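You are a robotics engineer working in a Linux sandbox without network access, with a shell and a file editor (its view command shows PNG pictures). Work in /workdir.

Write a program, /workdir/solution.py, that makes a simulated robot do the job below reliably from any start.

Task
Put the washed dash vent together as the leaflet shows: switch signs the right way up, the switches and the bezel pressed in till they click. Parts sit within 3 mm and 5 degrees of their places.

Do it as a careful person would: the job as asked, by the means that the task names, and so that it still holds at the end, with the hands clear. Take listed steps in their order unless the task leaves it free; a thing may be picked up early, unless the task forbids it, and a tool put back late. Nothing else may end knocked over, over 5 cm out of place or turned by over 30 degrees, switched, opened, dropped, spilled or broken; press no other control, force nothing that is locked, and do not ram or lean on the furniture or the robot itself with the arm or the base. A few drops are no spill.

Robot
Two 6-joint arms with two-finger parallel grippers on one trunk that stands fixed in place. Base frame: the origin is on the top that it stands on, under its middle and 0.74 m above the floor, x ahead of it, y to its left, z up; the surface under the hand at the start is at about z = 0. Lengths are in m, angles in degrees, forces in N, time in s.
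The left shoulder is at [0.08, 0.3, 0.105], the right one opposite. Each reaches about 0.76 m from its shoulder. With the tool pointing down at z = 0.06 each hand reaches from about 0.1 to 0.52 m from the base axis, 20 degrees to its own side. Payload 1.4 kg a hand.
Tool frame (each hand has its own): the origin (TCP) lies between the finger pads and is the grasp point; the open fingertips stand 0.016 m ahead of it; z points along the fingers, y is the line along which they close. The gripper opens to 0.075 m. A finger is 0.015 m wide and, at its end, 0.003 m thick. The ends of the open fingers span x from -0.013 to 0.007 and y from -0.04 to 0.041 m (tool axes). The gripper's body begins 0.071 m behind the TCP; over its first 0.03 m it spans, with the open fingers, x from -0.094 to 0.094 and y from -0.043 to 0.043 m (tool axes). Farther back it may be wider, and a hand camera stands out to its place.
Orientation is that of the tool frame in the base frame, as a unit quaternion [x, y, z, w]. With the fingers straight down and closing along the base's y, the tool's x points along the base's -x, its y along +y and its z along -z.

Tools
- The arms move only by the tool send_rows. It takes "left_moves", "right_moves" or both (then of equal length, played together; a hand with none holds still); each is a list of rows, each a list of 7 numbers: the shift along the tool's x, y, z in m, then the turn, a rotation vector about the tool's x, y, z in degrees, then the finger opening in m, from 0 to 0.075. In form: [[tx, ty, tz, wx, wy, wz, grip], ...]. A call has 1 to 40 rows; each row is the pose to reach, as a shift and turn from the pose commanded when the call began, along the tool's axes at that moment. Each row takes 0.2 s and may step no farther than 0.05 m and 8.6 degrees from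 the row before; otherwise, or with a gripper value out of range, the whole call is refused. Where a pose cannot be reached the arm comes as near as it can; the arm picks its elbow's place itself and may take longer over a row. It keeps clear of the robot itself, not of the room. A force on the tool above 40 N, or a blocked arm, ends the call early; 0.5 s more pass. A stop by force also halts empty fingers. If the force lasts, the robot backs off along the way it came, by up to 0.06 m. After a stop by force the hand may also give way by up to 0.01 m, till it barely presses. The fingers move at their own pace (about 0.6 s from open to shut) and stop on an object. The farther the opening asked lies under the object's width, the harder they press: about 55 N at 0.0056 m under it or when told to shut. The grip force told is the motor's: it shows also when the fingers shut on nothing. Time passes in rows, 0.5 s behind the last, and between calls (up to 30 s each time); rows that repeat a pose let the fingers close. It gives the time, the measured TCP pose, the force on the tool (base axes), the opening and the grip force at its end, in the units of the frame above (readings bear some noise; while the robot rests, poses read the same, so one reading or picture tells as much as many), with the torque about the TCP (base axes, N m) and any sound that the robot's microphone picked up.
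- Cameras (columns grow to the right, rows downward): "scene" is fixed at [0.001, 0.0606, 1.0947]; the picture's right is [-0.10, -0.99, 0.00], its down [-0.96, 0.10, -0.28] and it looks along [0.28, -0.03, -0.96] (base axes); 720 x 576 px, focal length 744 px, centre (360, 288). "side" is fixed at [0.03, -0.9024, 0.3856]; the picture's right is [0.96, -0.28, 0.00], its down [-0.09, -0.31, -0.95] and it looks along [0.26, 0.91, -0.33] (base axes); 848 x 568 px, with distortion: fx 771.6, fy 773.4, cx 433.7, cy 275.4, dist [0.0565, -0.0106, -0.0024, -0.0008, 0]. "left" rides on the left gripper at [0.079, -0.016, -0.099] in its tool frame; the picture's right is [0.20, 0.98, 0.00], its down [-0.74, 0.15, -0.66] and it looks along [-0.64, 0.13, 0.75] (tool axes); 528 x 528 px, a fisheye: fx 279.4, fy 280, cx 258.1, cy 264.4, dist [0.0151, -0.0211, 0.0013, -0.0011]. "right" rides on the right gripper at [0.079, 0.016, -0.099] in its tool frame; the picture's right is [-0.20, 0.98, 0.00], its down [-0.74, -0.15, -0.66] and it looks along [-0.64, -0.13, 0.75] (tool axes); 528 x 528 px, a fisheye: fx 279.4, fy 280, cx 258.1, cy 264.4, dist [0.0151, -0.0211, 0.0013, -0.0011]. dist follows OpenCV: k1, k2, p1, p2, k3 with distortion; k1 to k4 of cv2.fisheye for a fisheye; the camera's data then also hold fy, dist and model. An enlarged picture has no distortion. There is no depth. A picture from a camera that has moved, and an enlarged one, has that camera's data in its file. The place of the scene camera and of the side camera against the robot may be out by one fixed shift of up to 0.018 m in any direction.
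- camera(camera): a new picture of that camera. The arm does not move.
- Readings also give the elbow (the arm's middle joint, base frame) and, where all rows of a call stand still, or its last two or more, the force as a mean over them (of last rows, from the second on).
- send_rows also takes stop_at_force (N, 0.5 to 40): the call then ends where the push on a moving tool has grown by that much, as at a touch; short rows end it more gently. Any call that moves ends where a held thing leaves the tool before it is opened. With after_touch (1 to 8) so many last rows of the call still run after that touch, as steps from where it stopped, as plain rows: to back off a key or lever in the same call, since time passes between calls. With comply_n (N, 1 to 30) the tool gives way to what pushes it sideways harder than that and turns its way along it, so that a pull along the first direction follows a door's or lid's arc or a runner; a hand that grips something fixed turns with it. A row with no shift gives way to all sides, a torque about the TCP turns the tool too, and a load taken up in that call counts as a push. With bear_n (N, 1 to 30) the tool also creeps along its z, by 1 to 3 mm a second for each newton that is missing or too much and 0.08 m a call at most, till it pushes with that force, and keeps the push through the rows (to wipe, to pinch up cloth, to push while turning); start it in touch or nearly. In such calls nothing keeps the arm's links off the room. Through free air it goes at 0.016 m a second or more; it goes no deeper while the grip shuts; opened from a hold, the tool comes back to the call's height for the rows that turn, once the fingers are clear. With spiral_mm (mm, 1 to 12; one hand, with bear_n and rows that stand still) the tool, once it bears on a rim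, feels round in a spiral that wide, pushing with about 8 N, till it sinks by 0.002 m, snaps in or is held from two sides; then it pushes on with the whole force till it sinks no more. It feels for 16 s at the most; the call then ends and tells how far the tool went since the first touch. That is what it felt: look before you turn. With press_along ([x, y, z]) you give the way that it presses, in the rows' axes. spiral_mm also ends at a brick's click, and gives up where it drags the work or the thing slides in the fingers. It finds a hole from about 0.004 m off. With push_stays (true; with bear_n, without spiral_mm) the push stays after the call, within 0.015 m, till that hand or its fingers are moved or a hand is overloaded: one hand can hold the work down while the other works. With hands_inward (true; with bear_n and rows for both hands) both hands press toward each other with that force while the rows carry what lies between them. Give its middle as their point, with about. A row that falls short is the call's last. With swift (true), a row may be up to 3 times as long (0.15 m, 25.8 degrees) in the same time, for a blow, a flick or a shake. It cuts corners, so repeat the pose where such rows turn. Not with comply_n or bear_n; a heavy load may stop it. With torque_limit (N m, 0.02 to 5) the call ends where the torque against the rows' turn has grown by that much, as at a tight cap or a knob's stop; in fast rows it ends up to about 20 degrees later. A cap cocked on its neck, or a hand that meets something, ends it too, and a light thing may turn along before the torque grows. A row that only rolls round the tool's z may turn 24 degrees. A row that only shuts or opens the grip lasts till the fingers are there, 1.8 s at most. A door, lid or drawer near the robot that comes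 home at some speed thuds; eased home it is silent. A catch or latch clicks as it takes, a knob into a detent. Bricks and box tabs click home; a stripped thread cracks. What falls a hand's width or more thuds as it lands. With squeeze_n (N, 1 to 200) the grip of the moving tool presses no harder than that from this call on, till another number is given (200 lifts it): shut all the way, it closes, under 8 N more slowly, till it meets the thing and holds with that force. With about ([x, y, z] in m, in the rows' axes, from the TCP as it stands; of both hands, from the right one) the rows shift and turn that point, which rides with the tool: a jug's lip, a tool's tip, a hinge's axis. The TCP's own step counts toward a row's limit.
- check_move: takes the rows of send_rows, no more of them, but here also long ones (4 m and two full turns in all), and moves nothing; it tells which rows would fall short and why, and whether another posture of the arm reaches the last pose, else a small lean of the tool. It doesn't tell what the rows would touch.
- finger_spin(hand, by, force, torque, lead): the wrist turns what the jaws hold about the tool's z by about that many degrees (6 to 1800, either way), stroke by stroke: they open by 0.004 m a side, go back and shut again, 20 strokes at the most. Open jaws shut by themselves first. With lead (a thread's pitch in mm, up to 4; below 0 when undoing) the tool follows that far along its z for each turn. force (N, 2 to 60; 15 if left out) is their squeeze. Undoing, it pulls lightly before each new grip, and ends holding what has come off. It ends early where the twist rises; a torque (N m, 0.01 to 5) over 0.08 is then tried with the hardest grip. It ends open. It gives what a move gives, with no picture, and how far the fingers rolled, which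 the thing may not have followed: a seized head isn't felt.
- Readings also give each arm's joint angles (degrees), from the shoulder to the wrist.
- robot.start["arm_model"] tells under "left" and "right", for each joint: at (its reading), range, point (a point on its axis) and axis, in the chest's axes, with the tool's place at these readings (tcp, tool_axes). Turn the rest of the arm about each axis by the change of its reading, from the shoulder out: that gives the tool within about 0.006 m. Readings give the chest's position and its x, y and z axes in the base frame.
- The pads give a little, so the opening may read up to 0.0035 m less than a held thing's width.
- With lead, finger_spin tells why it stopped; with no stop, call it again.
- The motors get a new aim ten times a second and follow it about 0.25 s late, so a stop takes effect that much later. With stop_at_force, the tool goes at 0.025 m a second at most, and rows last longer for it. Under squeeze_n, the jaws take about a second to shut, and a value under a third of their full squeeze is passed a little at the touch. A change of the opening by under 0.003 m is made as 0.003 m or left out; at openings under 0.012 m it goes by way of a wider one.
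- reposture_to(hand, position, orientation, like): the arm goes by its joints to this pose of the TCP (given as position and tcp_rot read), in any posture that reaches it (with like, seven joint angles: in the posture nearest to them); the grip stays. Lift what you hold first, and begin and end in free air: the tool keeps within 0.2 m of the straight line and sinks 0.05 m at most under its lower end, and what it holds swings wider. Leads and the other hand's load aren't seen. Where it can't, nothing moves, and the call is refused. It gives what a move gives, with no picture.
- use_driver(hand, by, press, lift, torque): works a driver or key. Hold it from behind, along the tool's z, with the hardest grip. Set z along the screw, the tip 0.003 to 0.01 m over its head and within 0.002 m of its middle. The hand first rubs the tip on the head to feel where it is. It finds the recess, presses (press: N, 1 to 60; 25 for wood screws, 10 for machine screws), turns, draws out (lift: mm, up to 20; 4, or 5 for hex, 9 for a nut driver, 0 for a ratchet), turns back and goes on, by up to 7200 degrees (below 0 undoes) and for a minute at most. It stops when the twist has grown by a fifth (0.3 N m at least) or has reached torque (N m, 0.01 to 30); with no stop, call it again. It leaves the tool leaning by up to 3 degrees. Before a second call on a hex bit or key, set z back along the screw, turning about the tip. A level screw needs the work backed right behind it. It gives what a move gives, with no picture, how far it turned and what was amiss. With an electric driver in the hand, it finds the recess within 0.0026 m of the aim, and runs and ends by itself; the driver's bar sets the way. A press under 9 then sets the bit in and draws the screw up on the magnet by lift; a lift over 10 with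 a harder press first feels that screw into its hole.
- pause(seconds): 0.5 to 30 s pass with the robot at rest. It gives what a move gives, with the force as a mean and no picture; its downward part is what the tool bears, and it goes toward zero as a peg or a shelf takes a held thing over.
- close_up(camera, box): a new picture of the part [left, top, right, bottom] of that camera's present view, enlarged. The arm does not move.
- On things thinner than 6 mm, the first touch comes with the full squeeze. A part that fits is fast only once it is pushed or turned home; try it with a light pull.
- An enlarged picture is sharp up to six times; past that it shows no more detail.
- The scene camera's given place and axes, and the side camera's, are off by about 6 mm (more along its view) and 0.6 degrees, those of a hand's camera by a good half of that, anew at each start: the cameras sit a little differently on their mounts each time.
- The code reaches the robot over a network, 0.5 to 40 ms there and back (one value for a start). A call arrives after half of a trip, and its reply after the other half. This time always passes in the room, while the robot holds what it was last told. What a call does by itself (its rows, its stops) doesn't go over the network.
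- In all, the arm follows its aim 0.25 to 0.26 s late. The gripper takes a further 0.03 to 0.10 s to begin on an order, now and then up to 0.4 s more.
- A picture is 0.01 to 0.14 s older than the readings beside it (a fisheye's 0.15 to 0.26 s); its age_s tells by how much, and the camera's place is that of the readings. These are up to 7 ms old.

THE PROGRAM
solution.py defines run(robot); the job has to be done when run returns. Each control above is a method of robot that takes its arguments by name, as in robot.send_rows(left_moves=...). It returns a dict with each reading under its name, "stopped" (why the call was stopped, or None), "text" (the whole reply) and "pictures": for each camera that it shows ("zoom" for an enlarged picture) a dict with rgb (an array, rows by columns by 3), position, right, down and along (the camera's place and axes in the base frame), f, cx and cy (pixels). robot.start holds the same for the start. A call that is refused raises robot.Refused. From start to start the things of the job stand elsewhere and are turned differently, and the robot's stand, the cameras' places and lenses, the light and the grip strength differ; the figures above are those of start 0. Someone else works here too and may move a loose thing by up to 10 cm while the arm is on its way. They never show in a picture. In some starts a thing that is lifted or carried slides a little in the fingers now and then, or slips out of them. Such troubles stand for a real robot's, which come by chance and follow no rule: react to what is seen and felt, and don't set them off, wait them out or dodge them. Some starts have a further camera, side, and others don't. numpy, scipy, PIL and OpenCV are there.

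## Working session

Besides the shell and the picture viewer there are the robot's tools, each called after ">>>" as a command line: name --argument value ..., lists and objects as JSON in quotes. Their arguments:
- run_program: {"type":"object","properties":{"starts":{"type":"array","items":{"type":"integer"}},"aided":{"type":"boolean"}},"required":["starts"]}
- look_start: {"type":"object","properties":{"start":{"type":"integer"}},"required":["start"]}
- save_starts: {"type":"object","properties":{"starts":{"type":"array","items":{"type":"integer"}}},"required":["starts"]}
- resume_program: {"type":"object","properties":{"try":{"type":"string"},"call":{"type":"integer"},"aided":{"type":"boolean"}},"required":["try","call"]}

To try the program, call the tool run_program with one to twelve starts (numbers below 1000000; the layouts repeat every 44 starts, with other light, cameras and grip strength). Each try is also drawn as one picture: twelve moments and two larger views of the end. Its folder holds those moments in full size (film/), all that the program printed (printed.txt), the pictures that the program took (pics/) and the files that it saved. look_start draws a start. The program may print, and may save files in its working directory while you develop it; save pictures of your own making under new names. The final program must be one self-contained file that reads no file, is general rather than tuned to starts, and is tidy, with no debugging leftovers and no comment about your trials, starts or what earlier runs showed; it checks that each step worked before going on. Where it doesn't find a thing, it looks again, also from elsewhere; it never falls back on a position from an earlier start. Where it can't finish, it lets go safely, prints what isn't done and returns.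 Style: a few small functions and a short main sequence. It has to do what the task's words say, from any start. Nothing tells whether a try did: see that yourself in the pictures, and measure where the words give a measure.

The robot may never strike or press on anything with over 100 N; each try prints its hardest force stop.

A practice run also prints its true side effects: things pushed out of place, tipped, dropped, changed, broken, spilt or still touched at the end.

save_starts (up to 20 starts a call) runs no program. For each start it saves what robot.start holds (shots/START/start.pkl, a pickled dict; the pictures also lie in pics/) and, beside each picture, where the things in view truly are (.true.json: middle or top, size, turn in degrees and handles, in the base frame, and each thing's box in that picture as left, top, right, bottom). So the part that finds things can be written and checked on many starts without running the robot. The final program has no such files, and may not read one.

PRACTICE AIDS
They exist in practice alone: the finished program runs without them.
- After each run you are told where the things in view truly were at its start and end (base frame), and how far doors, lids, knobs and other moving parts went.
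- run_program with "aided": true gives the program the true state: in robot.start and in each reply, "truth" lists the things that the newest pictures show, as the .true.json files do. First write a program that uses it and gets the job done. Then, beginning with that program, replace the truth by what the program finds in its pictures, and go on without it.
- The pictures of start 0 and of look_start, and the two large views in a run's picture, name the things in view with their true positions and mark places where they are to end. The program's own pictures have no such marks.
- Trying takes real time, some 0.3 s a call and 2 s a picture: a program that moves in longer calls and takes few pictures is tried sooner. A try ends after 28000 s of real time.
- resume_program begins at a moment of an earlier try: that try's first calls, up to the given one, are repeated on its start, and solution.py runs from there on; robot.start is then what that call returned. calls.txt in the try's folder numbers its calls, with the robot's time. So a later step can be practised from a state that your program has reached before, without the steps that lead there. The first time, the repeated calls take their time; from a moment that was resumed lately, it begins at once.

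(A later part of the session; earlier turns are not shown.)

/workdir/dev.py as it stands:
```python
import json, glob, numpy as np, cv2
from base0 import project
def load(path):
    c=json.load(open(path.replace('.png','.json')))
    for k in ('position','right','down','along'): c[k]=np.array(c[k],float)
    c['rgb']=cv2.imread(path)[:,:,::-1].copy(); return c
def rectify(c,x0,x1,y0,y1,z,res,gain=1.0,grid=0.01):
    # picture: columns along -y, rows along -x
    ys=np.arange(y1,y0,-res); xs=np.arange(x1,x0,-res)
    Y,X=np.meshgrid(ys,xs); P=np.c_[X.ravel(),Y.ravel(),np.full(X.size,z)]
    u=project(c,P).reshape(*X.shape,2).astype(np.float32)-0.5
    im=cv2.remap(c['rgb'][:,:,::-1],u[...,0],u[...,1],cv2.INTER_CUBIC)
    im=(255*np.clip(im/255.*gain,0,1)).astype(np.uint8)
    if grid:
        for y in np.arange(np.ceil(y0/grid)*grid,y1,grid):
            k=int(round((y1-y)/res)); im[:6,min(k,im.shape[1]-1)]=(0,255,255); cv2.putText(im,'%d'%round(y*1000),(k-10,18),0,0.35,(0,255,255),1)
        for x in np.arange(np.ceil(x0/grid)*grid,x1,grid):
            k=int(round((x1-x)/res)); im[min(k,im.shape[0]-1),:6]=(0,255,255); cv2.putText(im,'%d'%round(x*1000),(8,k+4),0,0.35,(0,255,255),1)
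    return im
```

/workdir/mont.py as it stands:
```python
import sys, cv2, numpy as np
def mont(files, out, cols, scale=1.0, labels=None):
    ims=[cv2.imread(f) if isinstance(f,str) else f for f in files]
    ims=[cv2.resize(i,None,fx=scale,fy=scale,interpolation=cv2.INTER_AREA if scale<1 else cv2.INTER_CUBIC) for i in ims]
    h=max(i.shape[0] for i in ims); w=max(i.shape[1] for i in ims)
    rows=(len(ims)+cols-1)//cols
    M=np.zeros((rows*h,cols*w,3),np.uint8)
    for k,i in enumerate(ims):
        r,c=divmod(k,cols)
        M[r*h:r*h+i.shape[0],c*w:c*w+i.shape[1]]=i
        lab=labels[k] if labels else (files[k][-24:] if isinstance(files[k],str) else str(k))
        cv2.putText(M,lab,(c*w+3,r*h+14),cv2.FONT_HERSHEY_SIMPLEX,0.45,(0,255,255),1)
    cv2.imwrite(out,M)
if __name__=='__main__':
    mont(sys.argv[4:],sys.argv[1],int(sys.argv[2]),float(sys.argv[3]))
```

>>> run_program --starts '[0]'

```text
start 0: the program ran to its end; ended at 67 s after 49 calls; force stops 0; side effects: none; picture: runs/005_start0/film.png
truly, at the start (base frame, m): short vane middle [0.24, -0.245, 0.016], turned -90.0 degrees; short vane middle [0.272, -0.245, 0.016], turned -90.0 degrees; short vane middle [0.304, -0.245, 0.016], turned -90.0 degrees; short vane middle [0.336, -0.245, 0.016], turned -90.0 degrees; long vane middle [0.25, 0.305, 0.017], turned -90.0 degrees; long vane middle [0.282, 0.305, 0.017], turned -90.0 degrees; long vane middle [0.346, 0.305, 0.017], turned -90.0 degrees; long vane middle [0.41, 0.305, 0.017], turned -90.0 degrees; slider vane middle [0.045, 0.116, 0.004], turned 163.0 degrees; slider vane middle [0.512, 0.361, 0.004], turned -80.0 degrees; vent thumbwheel middle [0.184, -0.027, 0.015], turned -65.0 degrees; vent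 thumbwheel middle [0.125, -0.254, 0.015], turned -21.0 degrees; hazard switch middle [0.491, -0.252, 0.014], turned 159.0 degrees; demister switch middle [0.302, -0.417, 0.014], turned 41.0 degrees; lock switch middle [0.431, -0.153, 0.014], turned -171.0 degrees; vent bezel middle [0.412, 0.044, 0.009], turned -89.0 degrees
truly, at the end (base frame, m): short vane middle [0.24, -0.245, 0.016], turned -90.0 degrees; short vane middle [0.272, -0.245, 0.016], turned -90.0 degrees; short vane middle [0.304, -0.245, 0.016], turned -90.0 degrees; short vane middle [0.336, -0.245, 0.016], turned -90.0 degrees; long vane middle [0.25, 0.305, 0.017], turned -90.0 degrees; long vane middle [0.282, 0.305, 0.017], turned -90.0 degrees; long vane middle [0.346, 0.305, 0.017], turned -90.0 degrees; long vane middle [0.41, 0.305, 0.017], turned -90.0 degrees; slider vane middle [0.045, 0.116, 0.004], turned 163.0 degrees; slider vane middle [0.512, 0.361, 0.004], turned -80.0 degrees; vent thumbwheel middle [0.184, -0.027, 0.015], turned -65.0 degrees; vent thumbwheel middle [0.125, -0.254, 0.015], turned -21.0 degrees; hazard switch middle [0.491, -0.252, 0.014], turned 159.0 degrees; demister switch middle [0.302, -0.417, 0.014], turned 41.0 degrees; lock switch middle [0.431, -0.153, 0.014], turned -171.0 degrees; vent bezel middle [0.412, 0.044, 0.009], turned -89.0 degrees
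0, 98.5, 68.5, 90.3, -43.3] f [1.9, 2.1, 0.3] None clock 31.6 wall 1.45
right go [ 0.3   -0.417  0.12 ] err mm [-0.8  0.1  0.8] rot [-0.11 -0.11  0.57] q [-22.3, 7.3, 0.0, 97.7, 74.8, 90.0, -22.9] f [-2.2, 1.4, -1.9] None clock 35.4 wall 1.63
right go [ 0.302 -0.417  0.05 ] err mm [ 0.  -1.1  0. ] rot [ 0.23  0.7  -0.61] q [-18.0, 7.1, 0.0, 114.5, 59.1, 90.0, -58.5] f [2.6, -2.0, 0.6] None clock 37.4 wall 0.99
right go [ 0.302 -0.417  0.05 ] err mm [ 0.1 -0.1 -0.1] rot [0.05 0.1  0.59] q [-28.9, 10.8, 0.0, 110.1, 59.2, 90.1, 19.5] f [0.8, 0.6, 0.5] None clock 40.6 wall 1.43
right go [ 0.33  -0.417  0.06 ] err mm [-1.8  0.1  0.6] rot [-0.11 -0.23 -0.8 ] q [-20.6, 14.8, 0.0, 102.6, 62.4, 90.1, -19.8] f [-3.1, 1.7, -0.2] None clock 42.8 wall 0.97
right go [ 0.36  -0.417  0.035] err mm [-0.5 -0.4 -1. ] rot [0.   0.68 0.  ] q [-24.5, -0.4, 0.0, 128.1, 25.3, 78.3, -21.7] f [3.3, -1.5, 0.8] None clock 44.3 wall 0.73
right go [ 0.3  -0.35  0.15] err mm [-4.8 -0.1 -0.5] rot [ 0.46 -0.11  0.46] q [-10.3, 2.7, 0.0, 96.3, 81.0, 89.6, -10.7] f [-3.1, -0.8, -1.3] None clock 46.1 wall 0.84
right go [ 0.33 -0.    0.2 ] err mm [ -13.6 -166.4  -27.3] rot [ 0.57 -0.57  0.11] q [23.8, 12.8, 0.0, 79.3, 87.1, 89.7, 23.8] f [-0.5, -1.6, -0.2] None clock 48.0 wall 1.06
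left go [0.33 0.2  0.2 ] err mm [-22.5  37.4 -21.1] rot [-0.41 -0.58 34.05] q [20.0, 4.3, 0.0, 87.7, 87.3, 90.1, -36.0] f [-1.7, 0.8, -1.8] None clock 50.1 wall 0.97
left go [0.33 0.12 0.22] err mm [ 24.1  48.  -17.4] rot [ 0.55 -0.71 32.83] q [13.9, -12.7, 0.0, 105.3, 51.2, 61.7, -34.1] f [1.0, -0.1, 2.1] None clock 52.1 wall 0.84
right go [ 0.33 -0.    0.2 ] err mm [ -14.2 -164.6  -26.1] rot [ 0.32 -0.   -0.81] q [34.8, 9.8, 0.0, 82.7, 87.3, 89.7, -54.4] f [3.2, 0.7, 2.1] None clock 55.3 wall 1.38
right go [ 0.33 -0.    0.2 ] err mm [ -14.9 -165.1  -26.8] rot [ 0.24  0.08 -0.49] q [34.8, 9.7, 0.0, 83.0, 87.3, 89.8, -54.7] f [0.4, 0.5, 0.5] None clock 57.3 wall 0.84
0.075 0.075
right go [ 0.33 -0.    0.2 ] err mm [ -15.  -165.   -26.7] rot [ 0.24  0.08 -0.4 ] q [34.9, 9.7, 0.0, 83.0, 87.3, 89.8, -54.7] f [0.2, 0.5, -0.7] None clock 60.1 wall 0.69
0.04 0.0399
right go [ 0.33 -0.    0.2 ] err mm [ -15.  -164.9  -26.7] rot [ 0.24  0.08 -0.4 ] q [34.9, 9.7, 0.0, 83.0, 87.3, 89.8, -54.7] f [0.8, 0.5, 0.8] None clock 62.9 wall 0.69
0.02 0.0201
right go [ 0.33 -0.    0.2 ] err mm [ -15.  -164.9  -26.6] rot [ 0.24  0.08 -0.4 ] q [34.9, 9.7, 0.0, 83.0, 87.3, 89.8, -54.7] f [1.2, 0.3, 0.0] None clock 65.7 wall 0.71
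0.0 0.0
```

```bash
cd /workdir; ls runs/005_start0/pics/*zoom.png | tr '\n' ' '; F=($(ls runs/005_start0/pics/*zoom.png)); python3 mont.py v/a.png 3 1 ${F[@]:0:6}; python3 mont.py v/b.png 3 1 ${F[@]:6:6};  python3 mont.py v/c.png 3 1 ${F[@]:12:6}
```

```text
runs/005_start0/pics/002_zoom.png runs/005_start0/pics/004_zoom.png runs/005_start0/pics/007_zoom.png runs/005_start0/pics/010_zoom.png runs/005_start0/pics/013_zoom.png runs/005_start0/pics/017_zoom.png runs/005_start0/pics/021_zoom.png runs/005_start0/pics/024_zoom.png runs/005_start0/pics/026_zoom.png runs/005_start0/pics/030_zoom.png runs/005_start0/pics/033_zoom.png runs/005_start0/pics/036_zoom.png runs/005_start0/pics/043_zoom.png runs/005_start0/pics/045_zoom.png runs/005_start0/pics/048_zoom.png runs/005_start0/pics/051_zoom.png runs/005_start0/pics/055_zoom.png runs/005_start0/pics/058_zoom.png 
```

View /workdir/v/a.png

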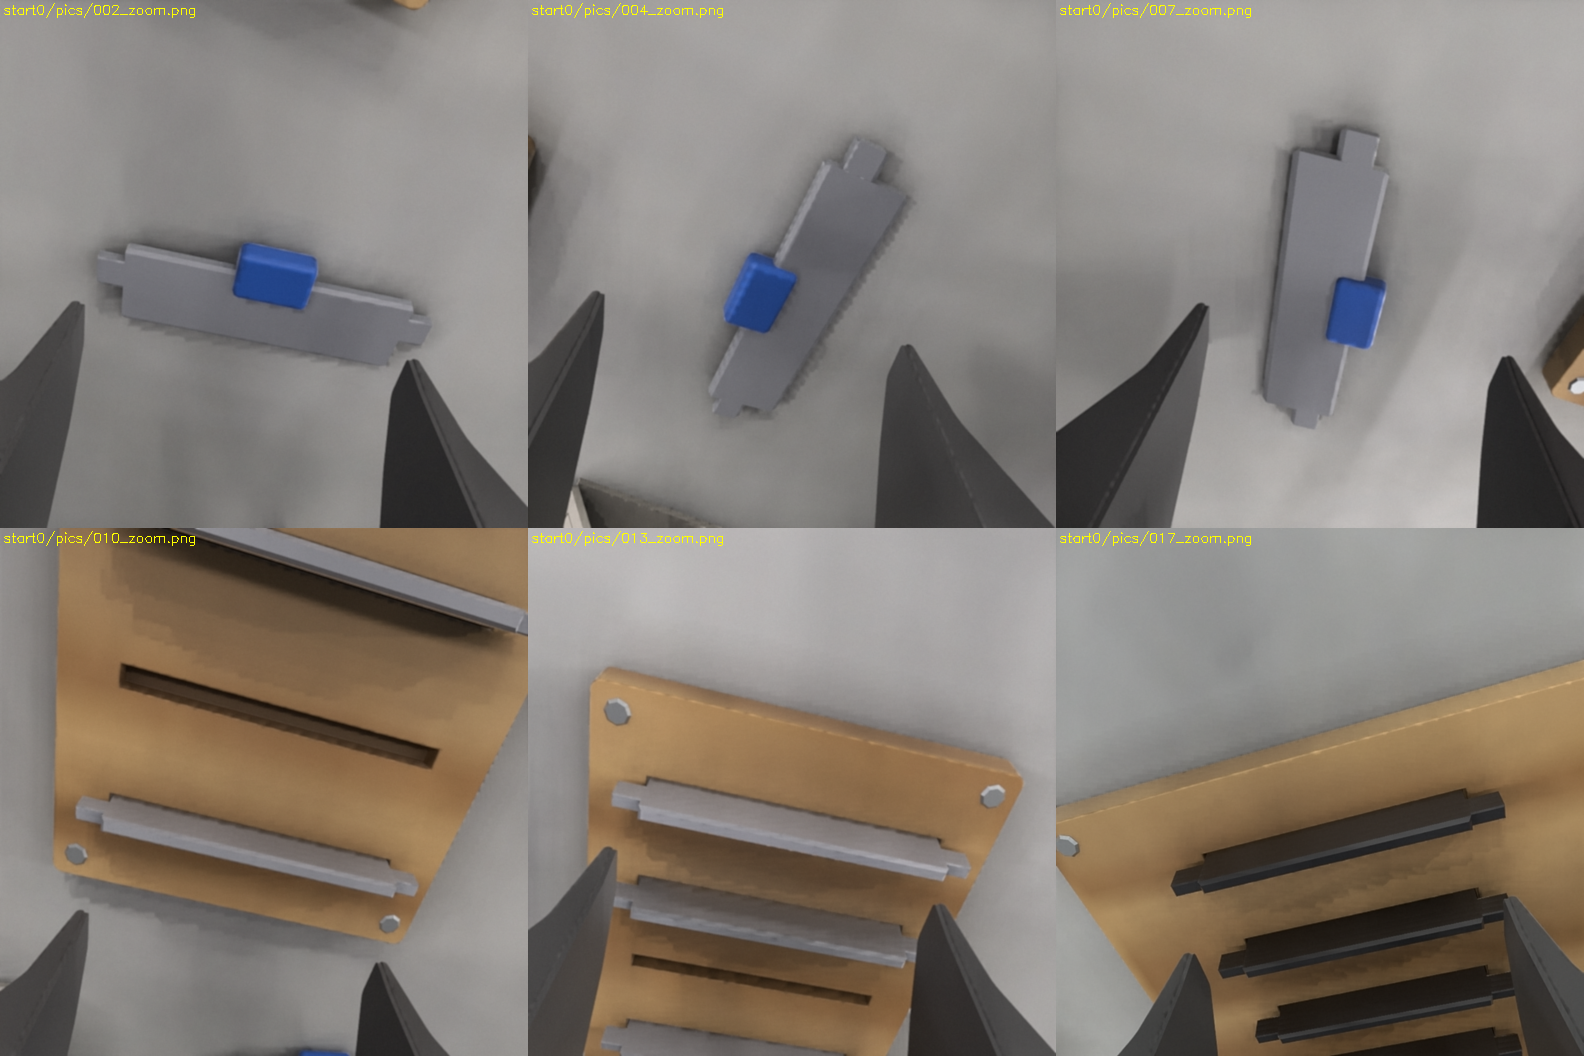

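View /workdir/v/b.png

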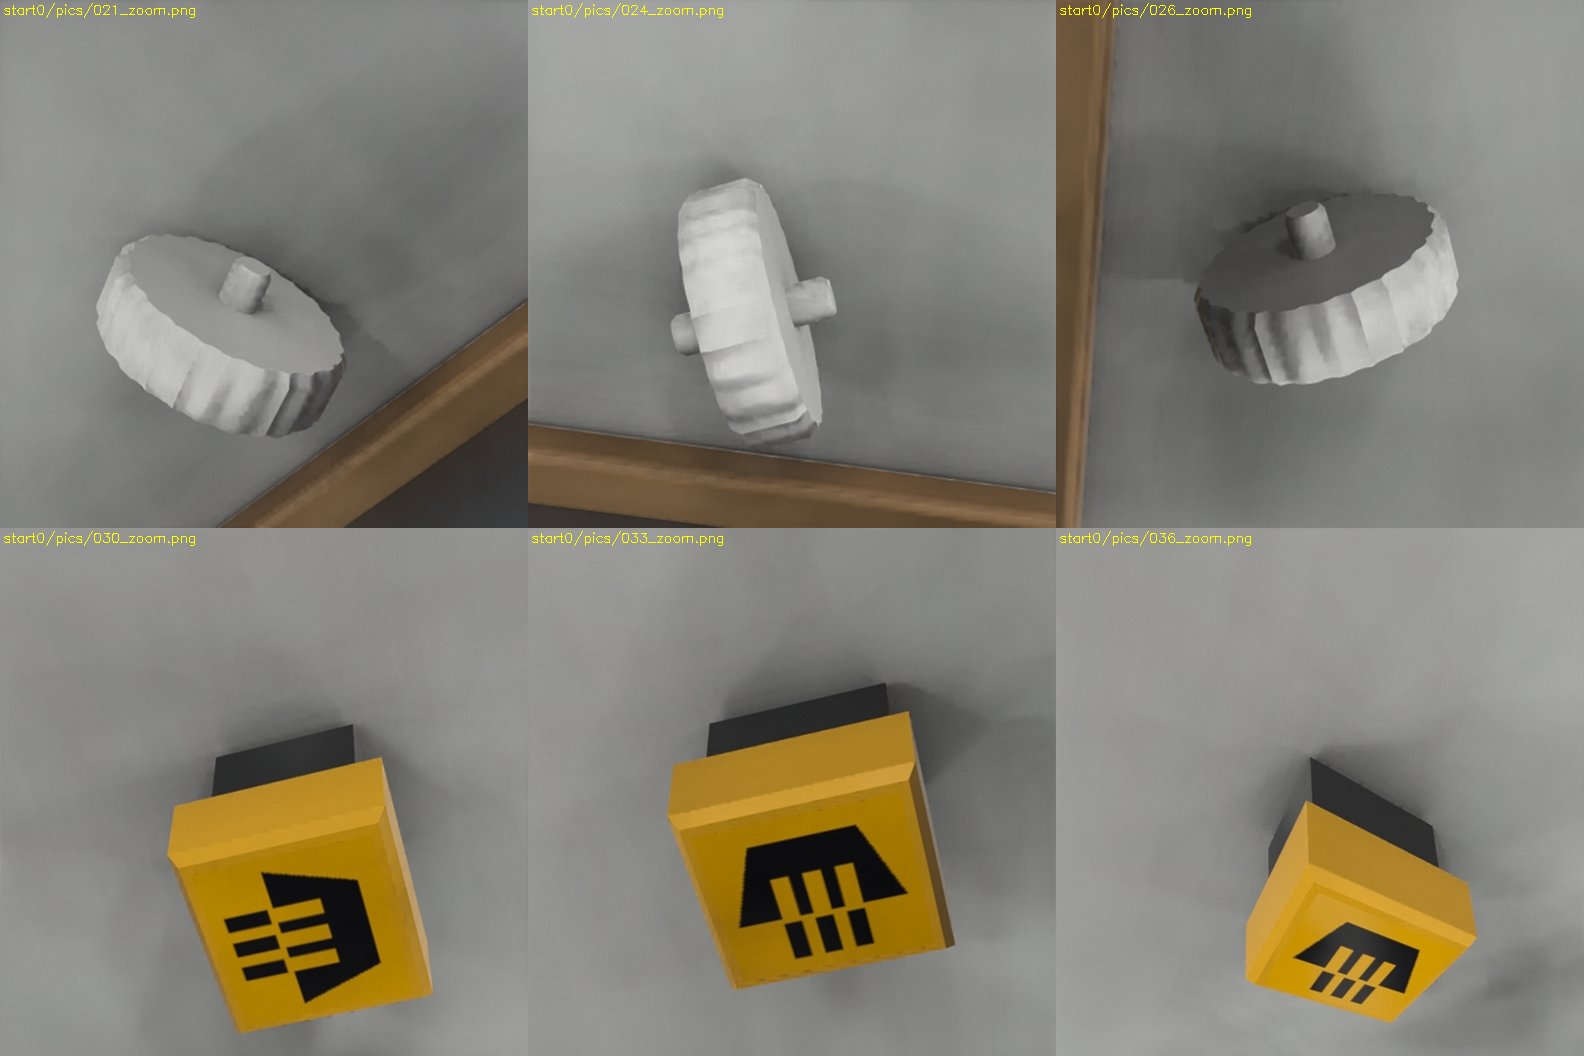

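View /workdir/v/c.png

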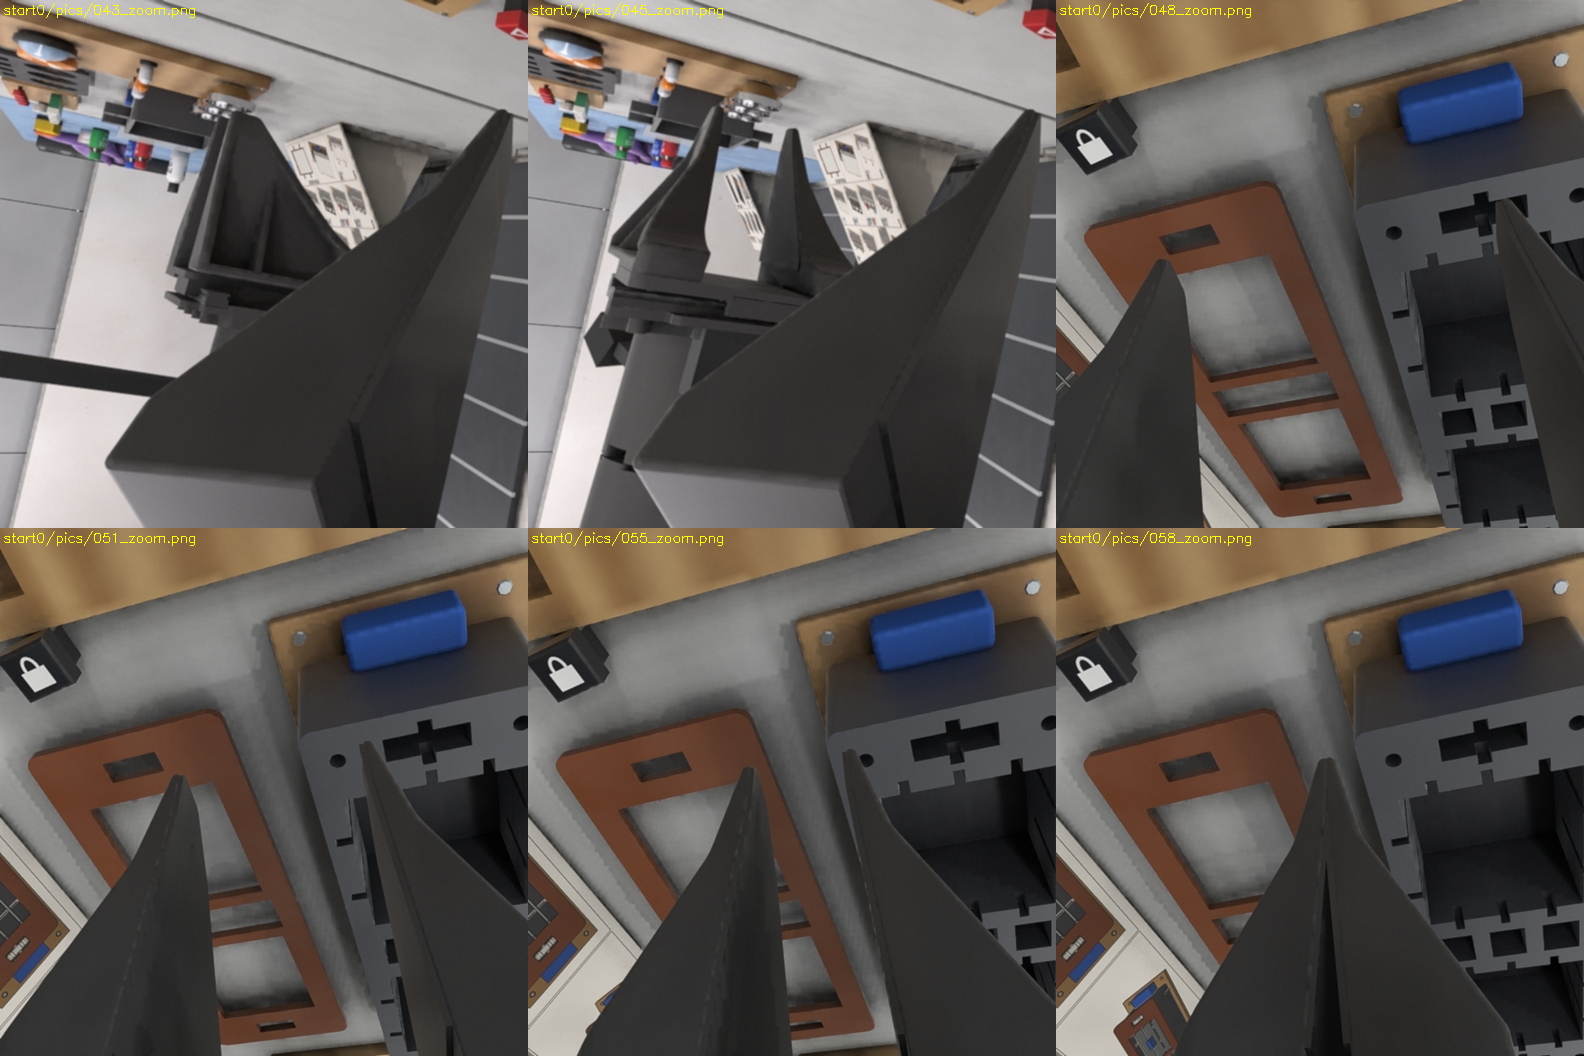

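```bash
cd /workdir; cat > t1.py <<'EOF'
from dev import *
def mosaic(files,*a,**k):
    ims=[rectify(load(f),*a,**k) for f in files]
    out=ims[0]
    for i in ims[1:]:
        m=(cv2.erode((out.max(2)>0).astype(np.uint8),np.ones((5,5)))==0)&(i.max(2)>0); out[m]=i[m]
    return out
d='runs/004_start8/pics/'
a=mosaic([d+'004_zoom.png',d+'006_zoom.png',d+'005_zoom.png'],0.21,0.36,-0.155,0.205,0.06,0.00025,gain=1.6)
cv2.imwrite('v/a.png',a)
a=mosaic([d+'009_zoom.png',d+'010_zoom.png'],0.22,0.47,0.22,0.37,0.012,0.00025,gain=1.1)
b=mosaic([d+'011_zoom.png',d+'012_zoom.png'],0.22,0.47,-0.34,-0.16,0.012,0.00025,gain=1.1)
cv2.imwrite('v/b.png',np.hstack([a,b]))
EOF
python3 t1.py
```

```text
(no output)
```

View /workdir/v/a.png

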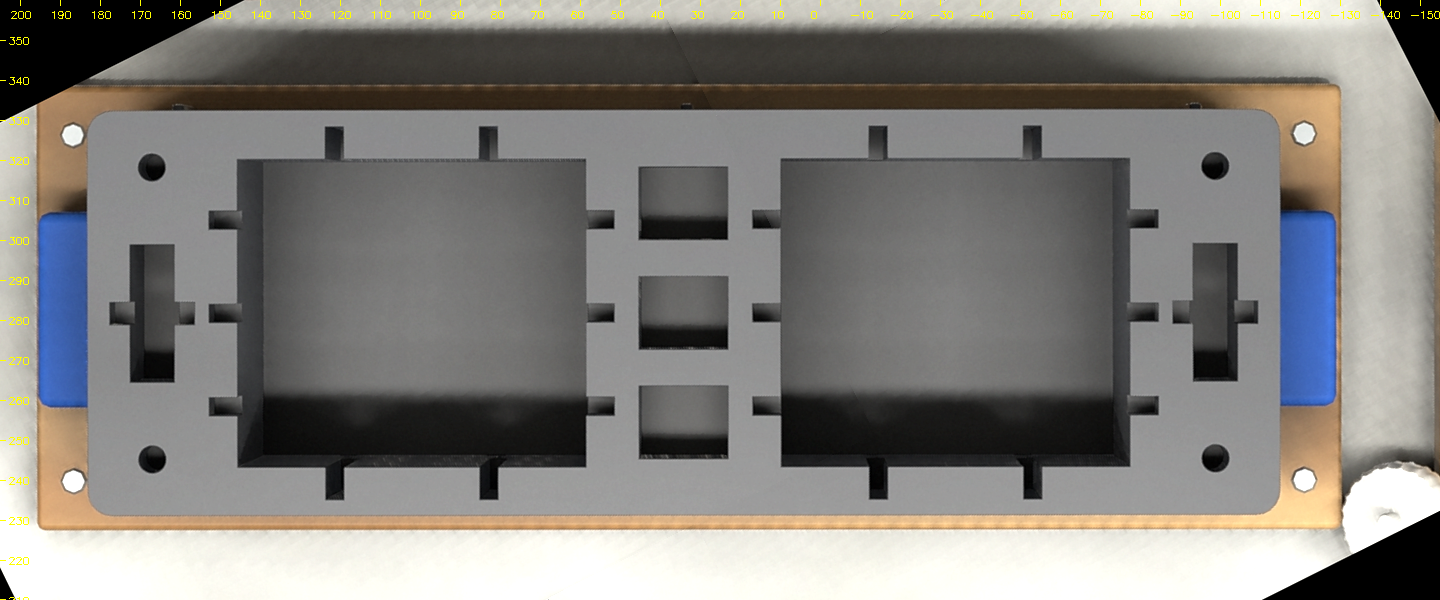

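View /workdir/v/b.png

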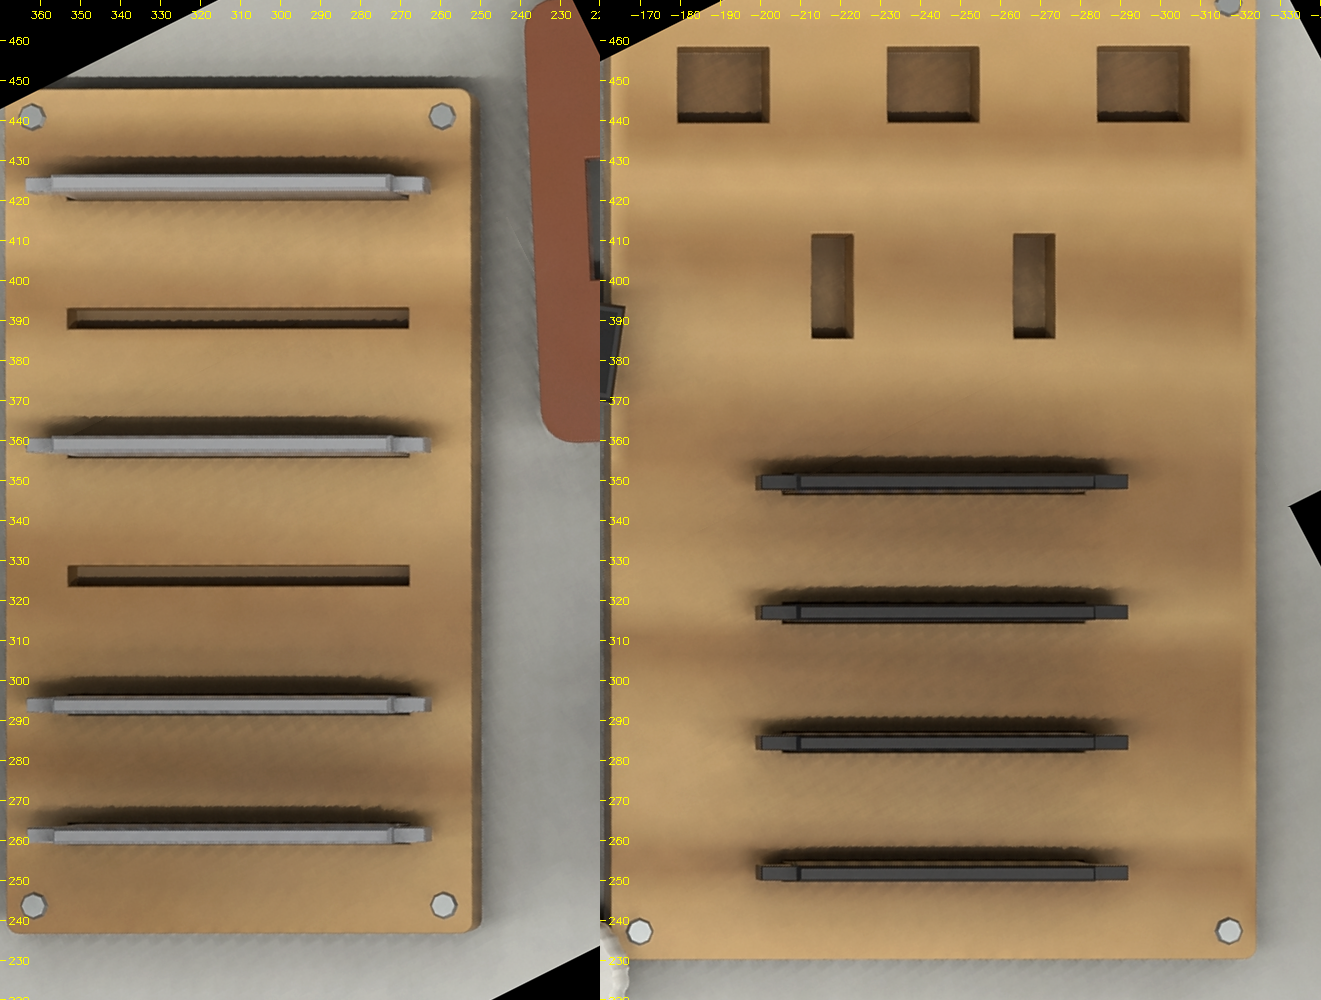

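```bash
cd /workdir; cat > t1.py <<'EOF'
from dev import *
import pickle, mont
ims=[]
for s in range(20):
    c=load(f'shots/{s}/pics/000_scene.png')
    T={t['centre'][0]*0+i:t for i,t in enumerate(sum([json.load(open(f))['things'] for f in glob.glob(f'shots/{s}/pics/*.true.json')],[]))}
    sv=min([t['centre'] for t in T.values() if t['name']=='short vane'])
    dx,dy=sv[0]-0.24,sv[1]+0.245
    ims.append(rectify(c,0.42+dx,0.66+dx,-0.23+dy,0.29+dy,0.02,0.0013,grid=0.05))
mont.mont(ims,'v/a.png',4,1)
EOF
python3 t1.py
```

```text
(no output)
```

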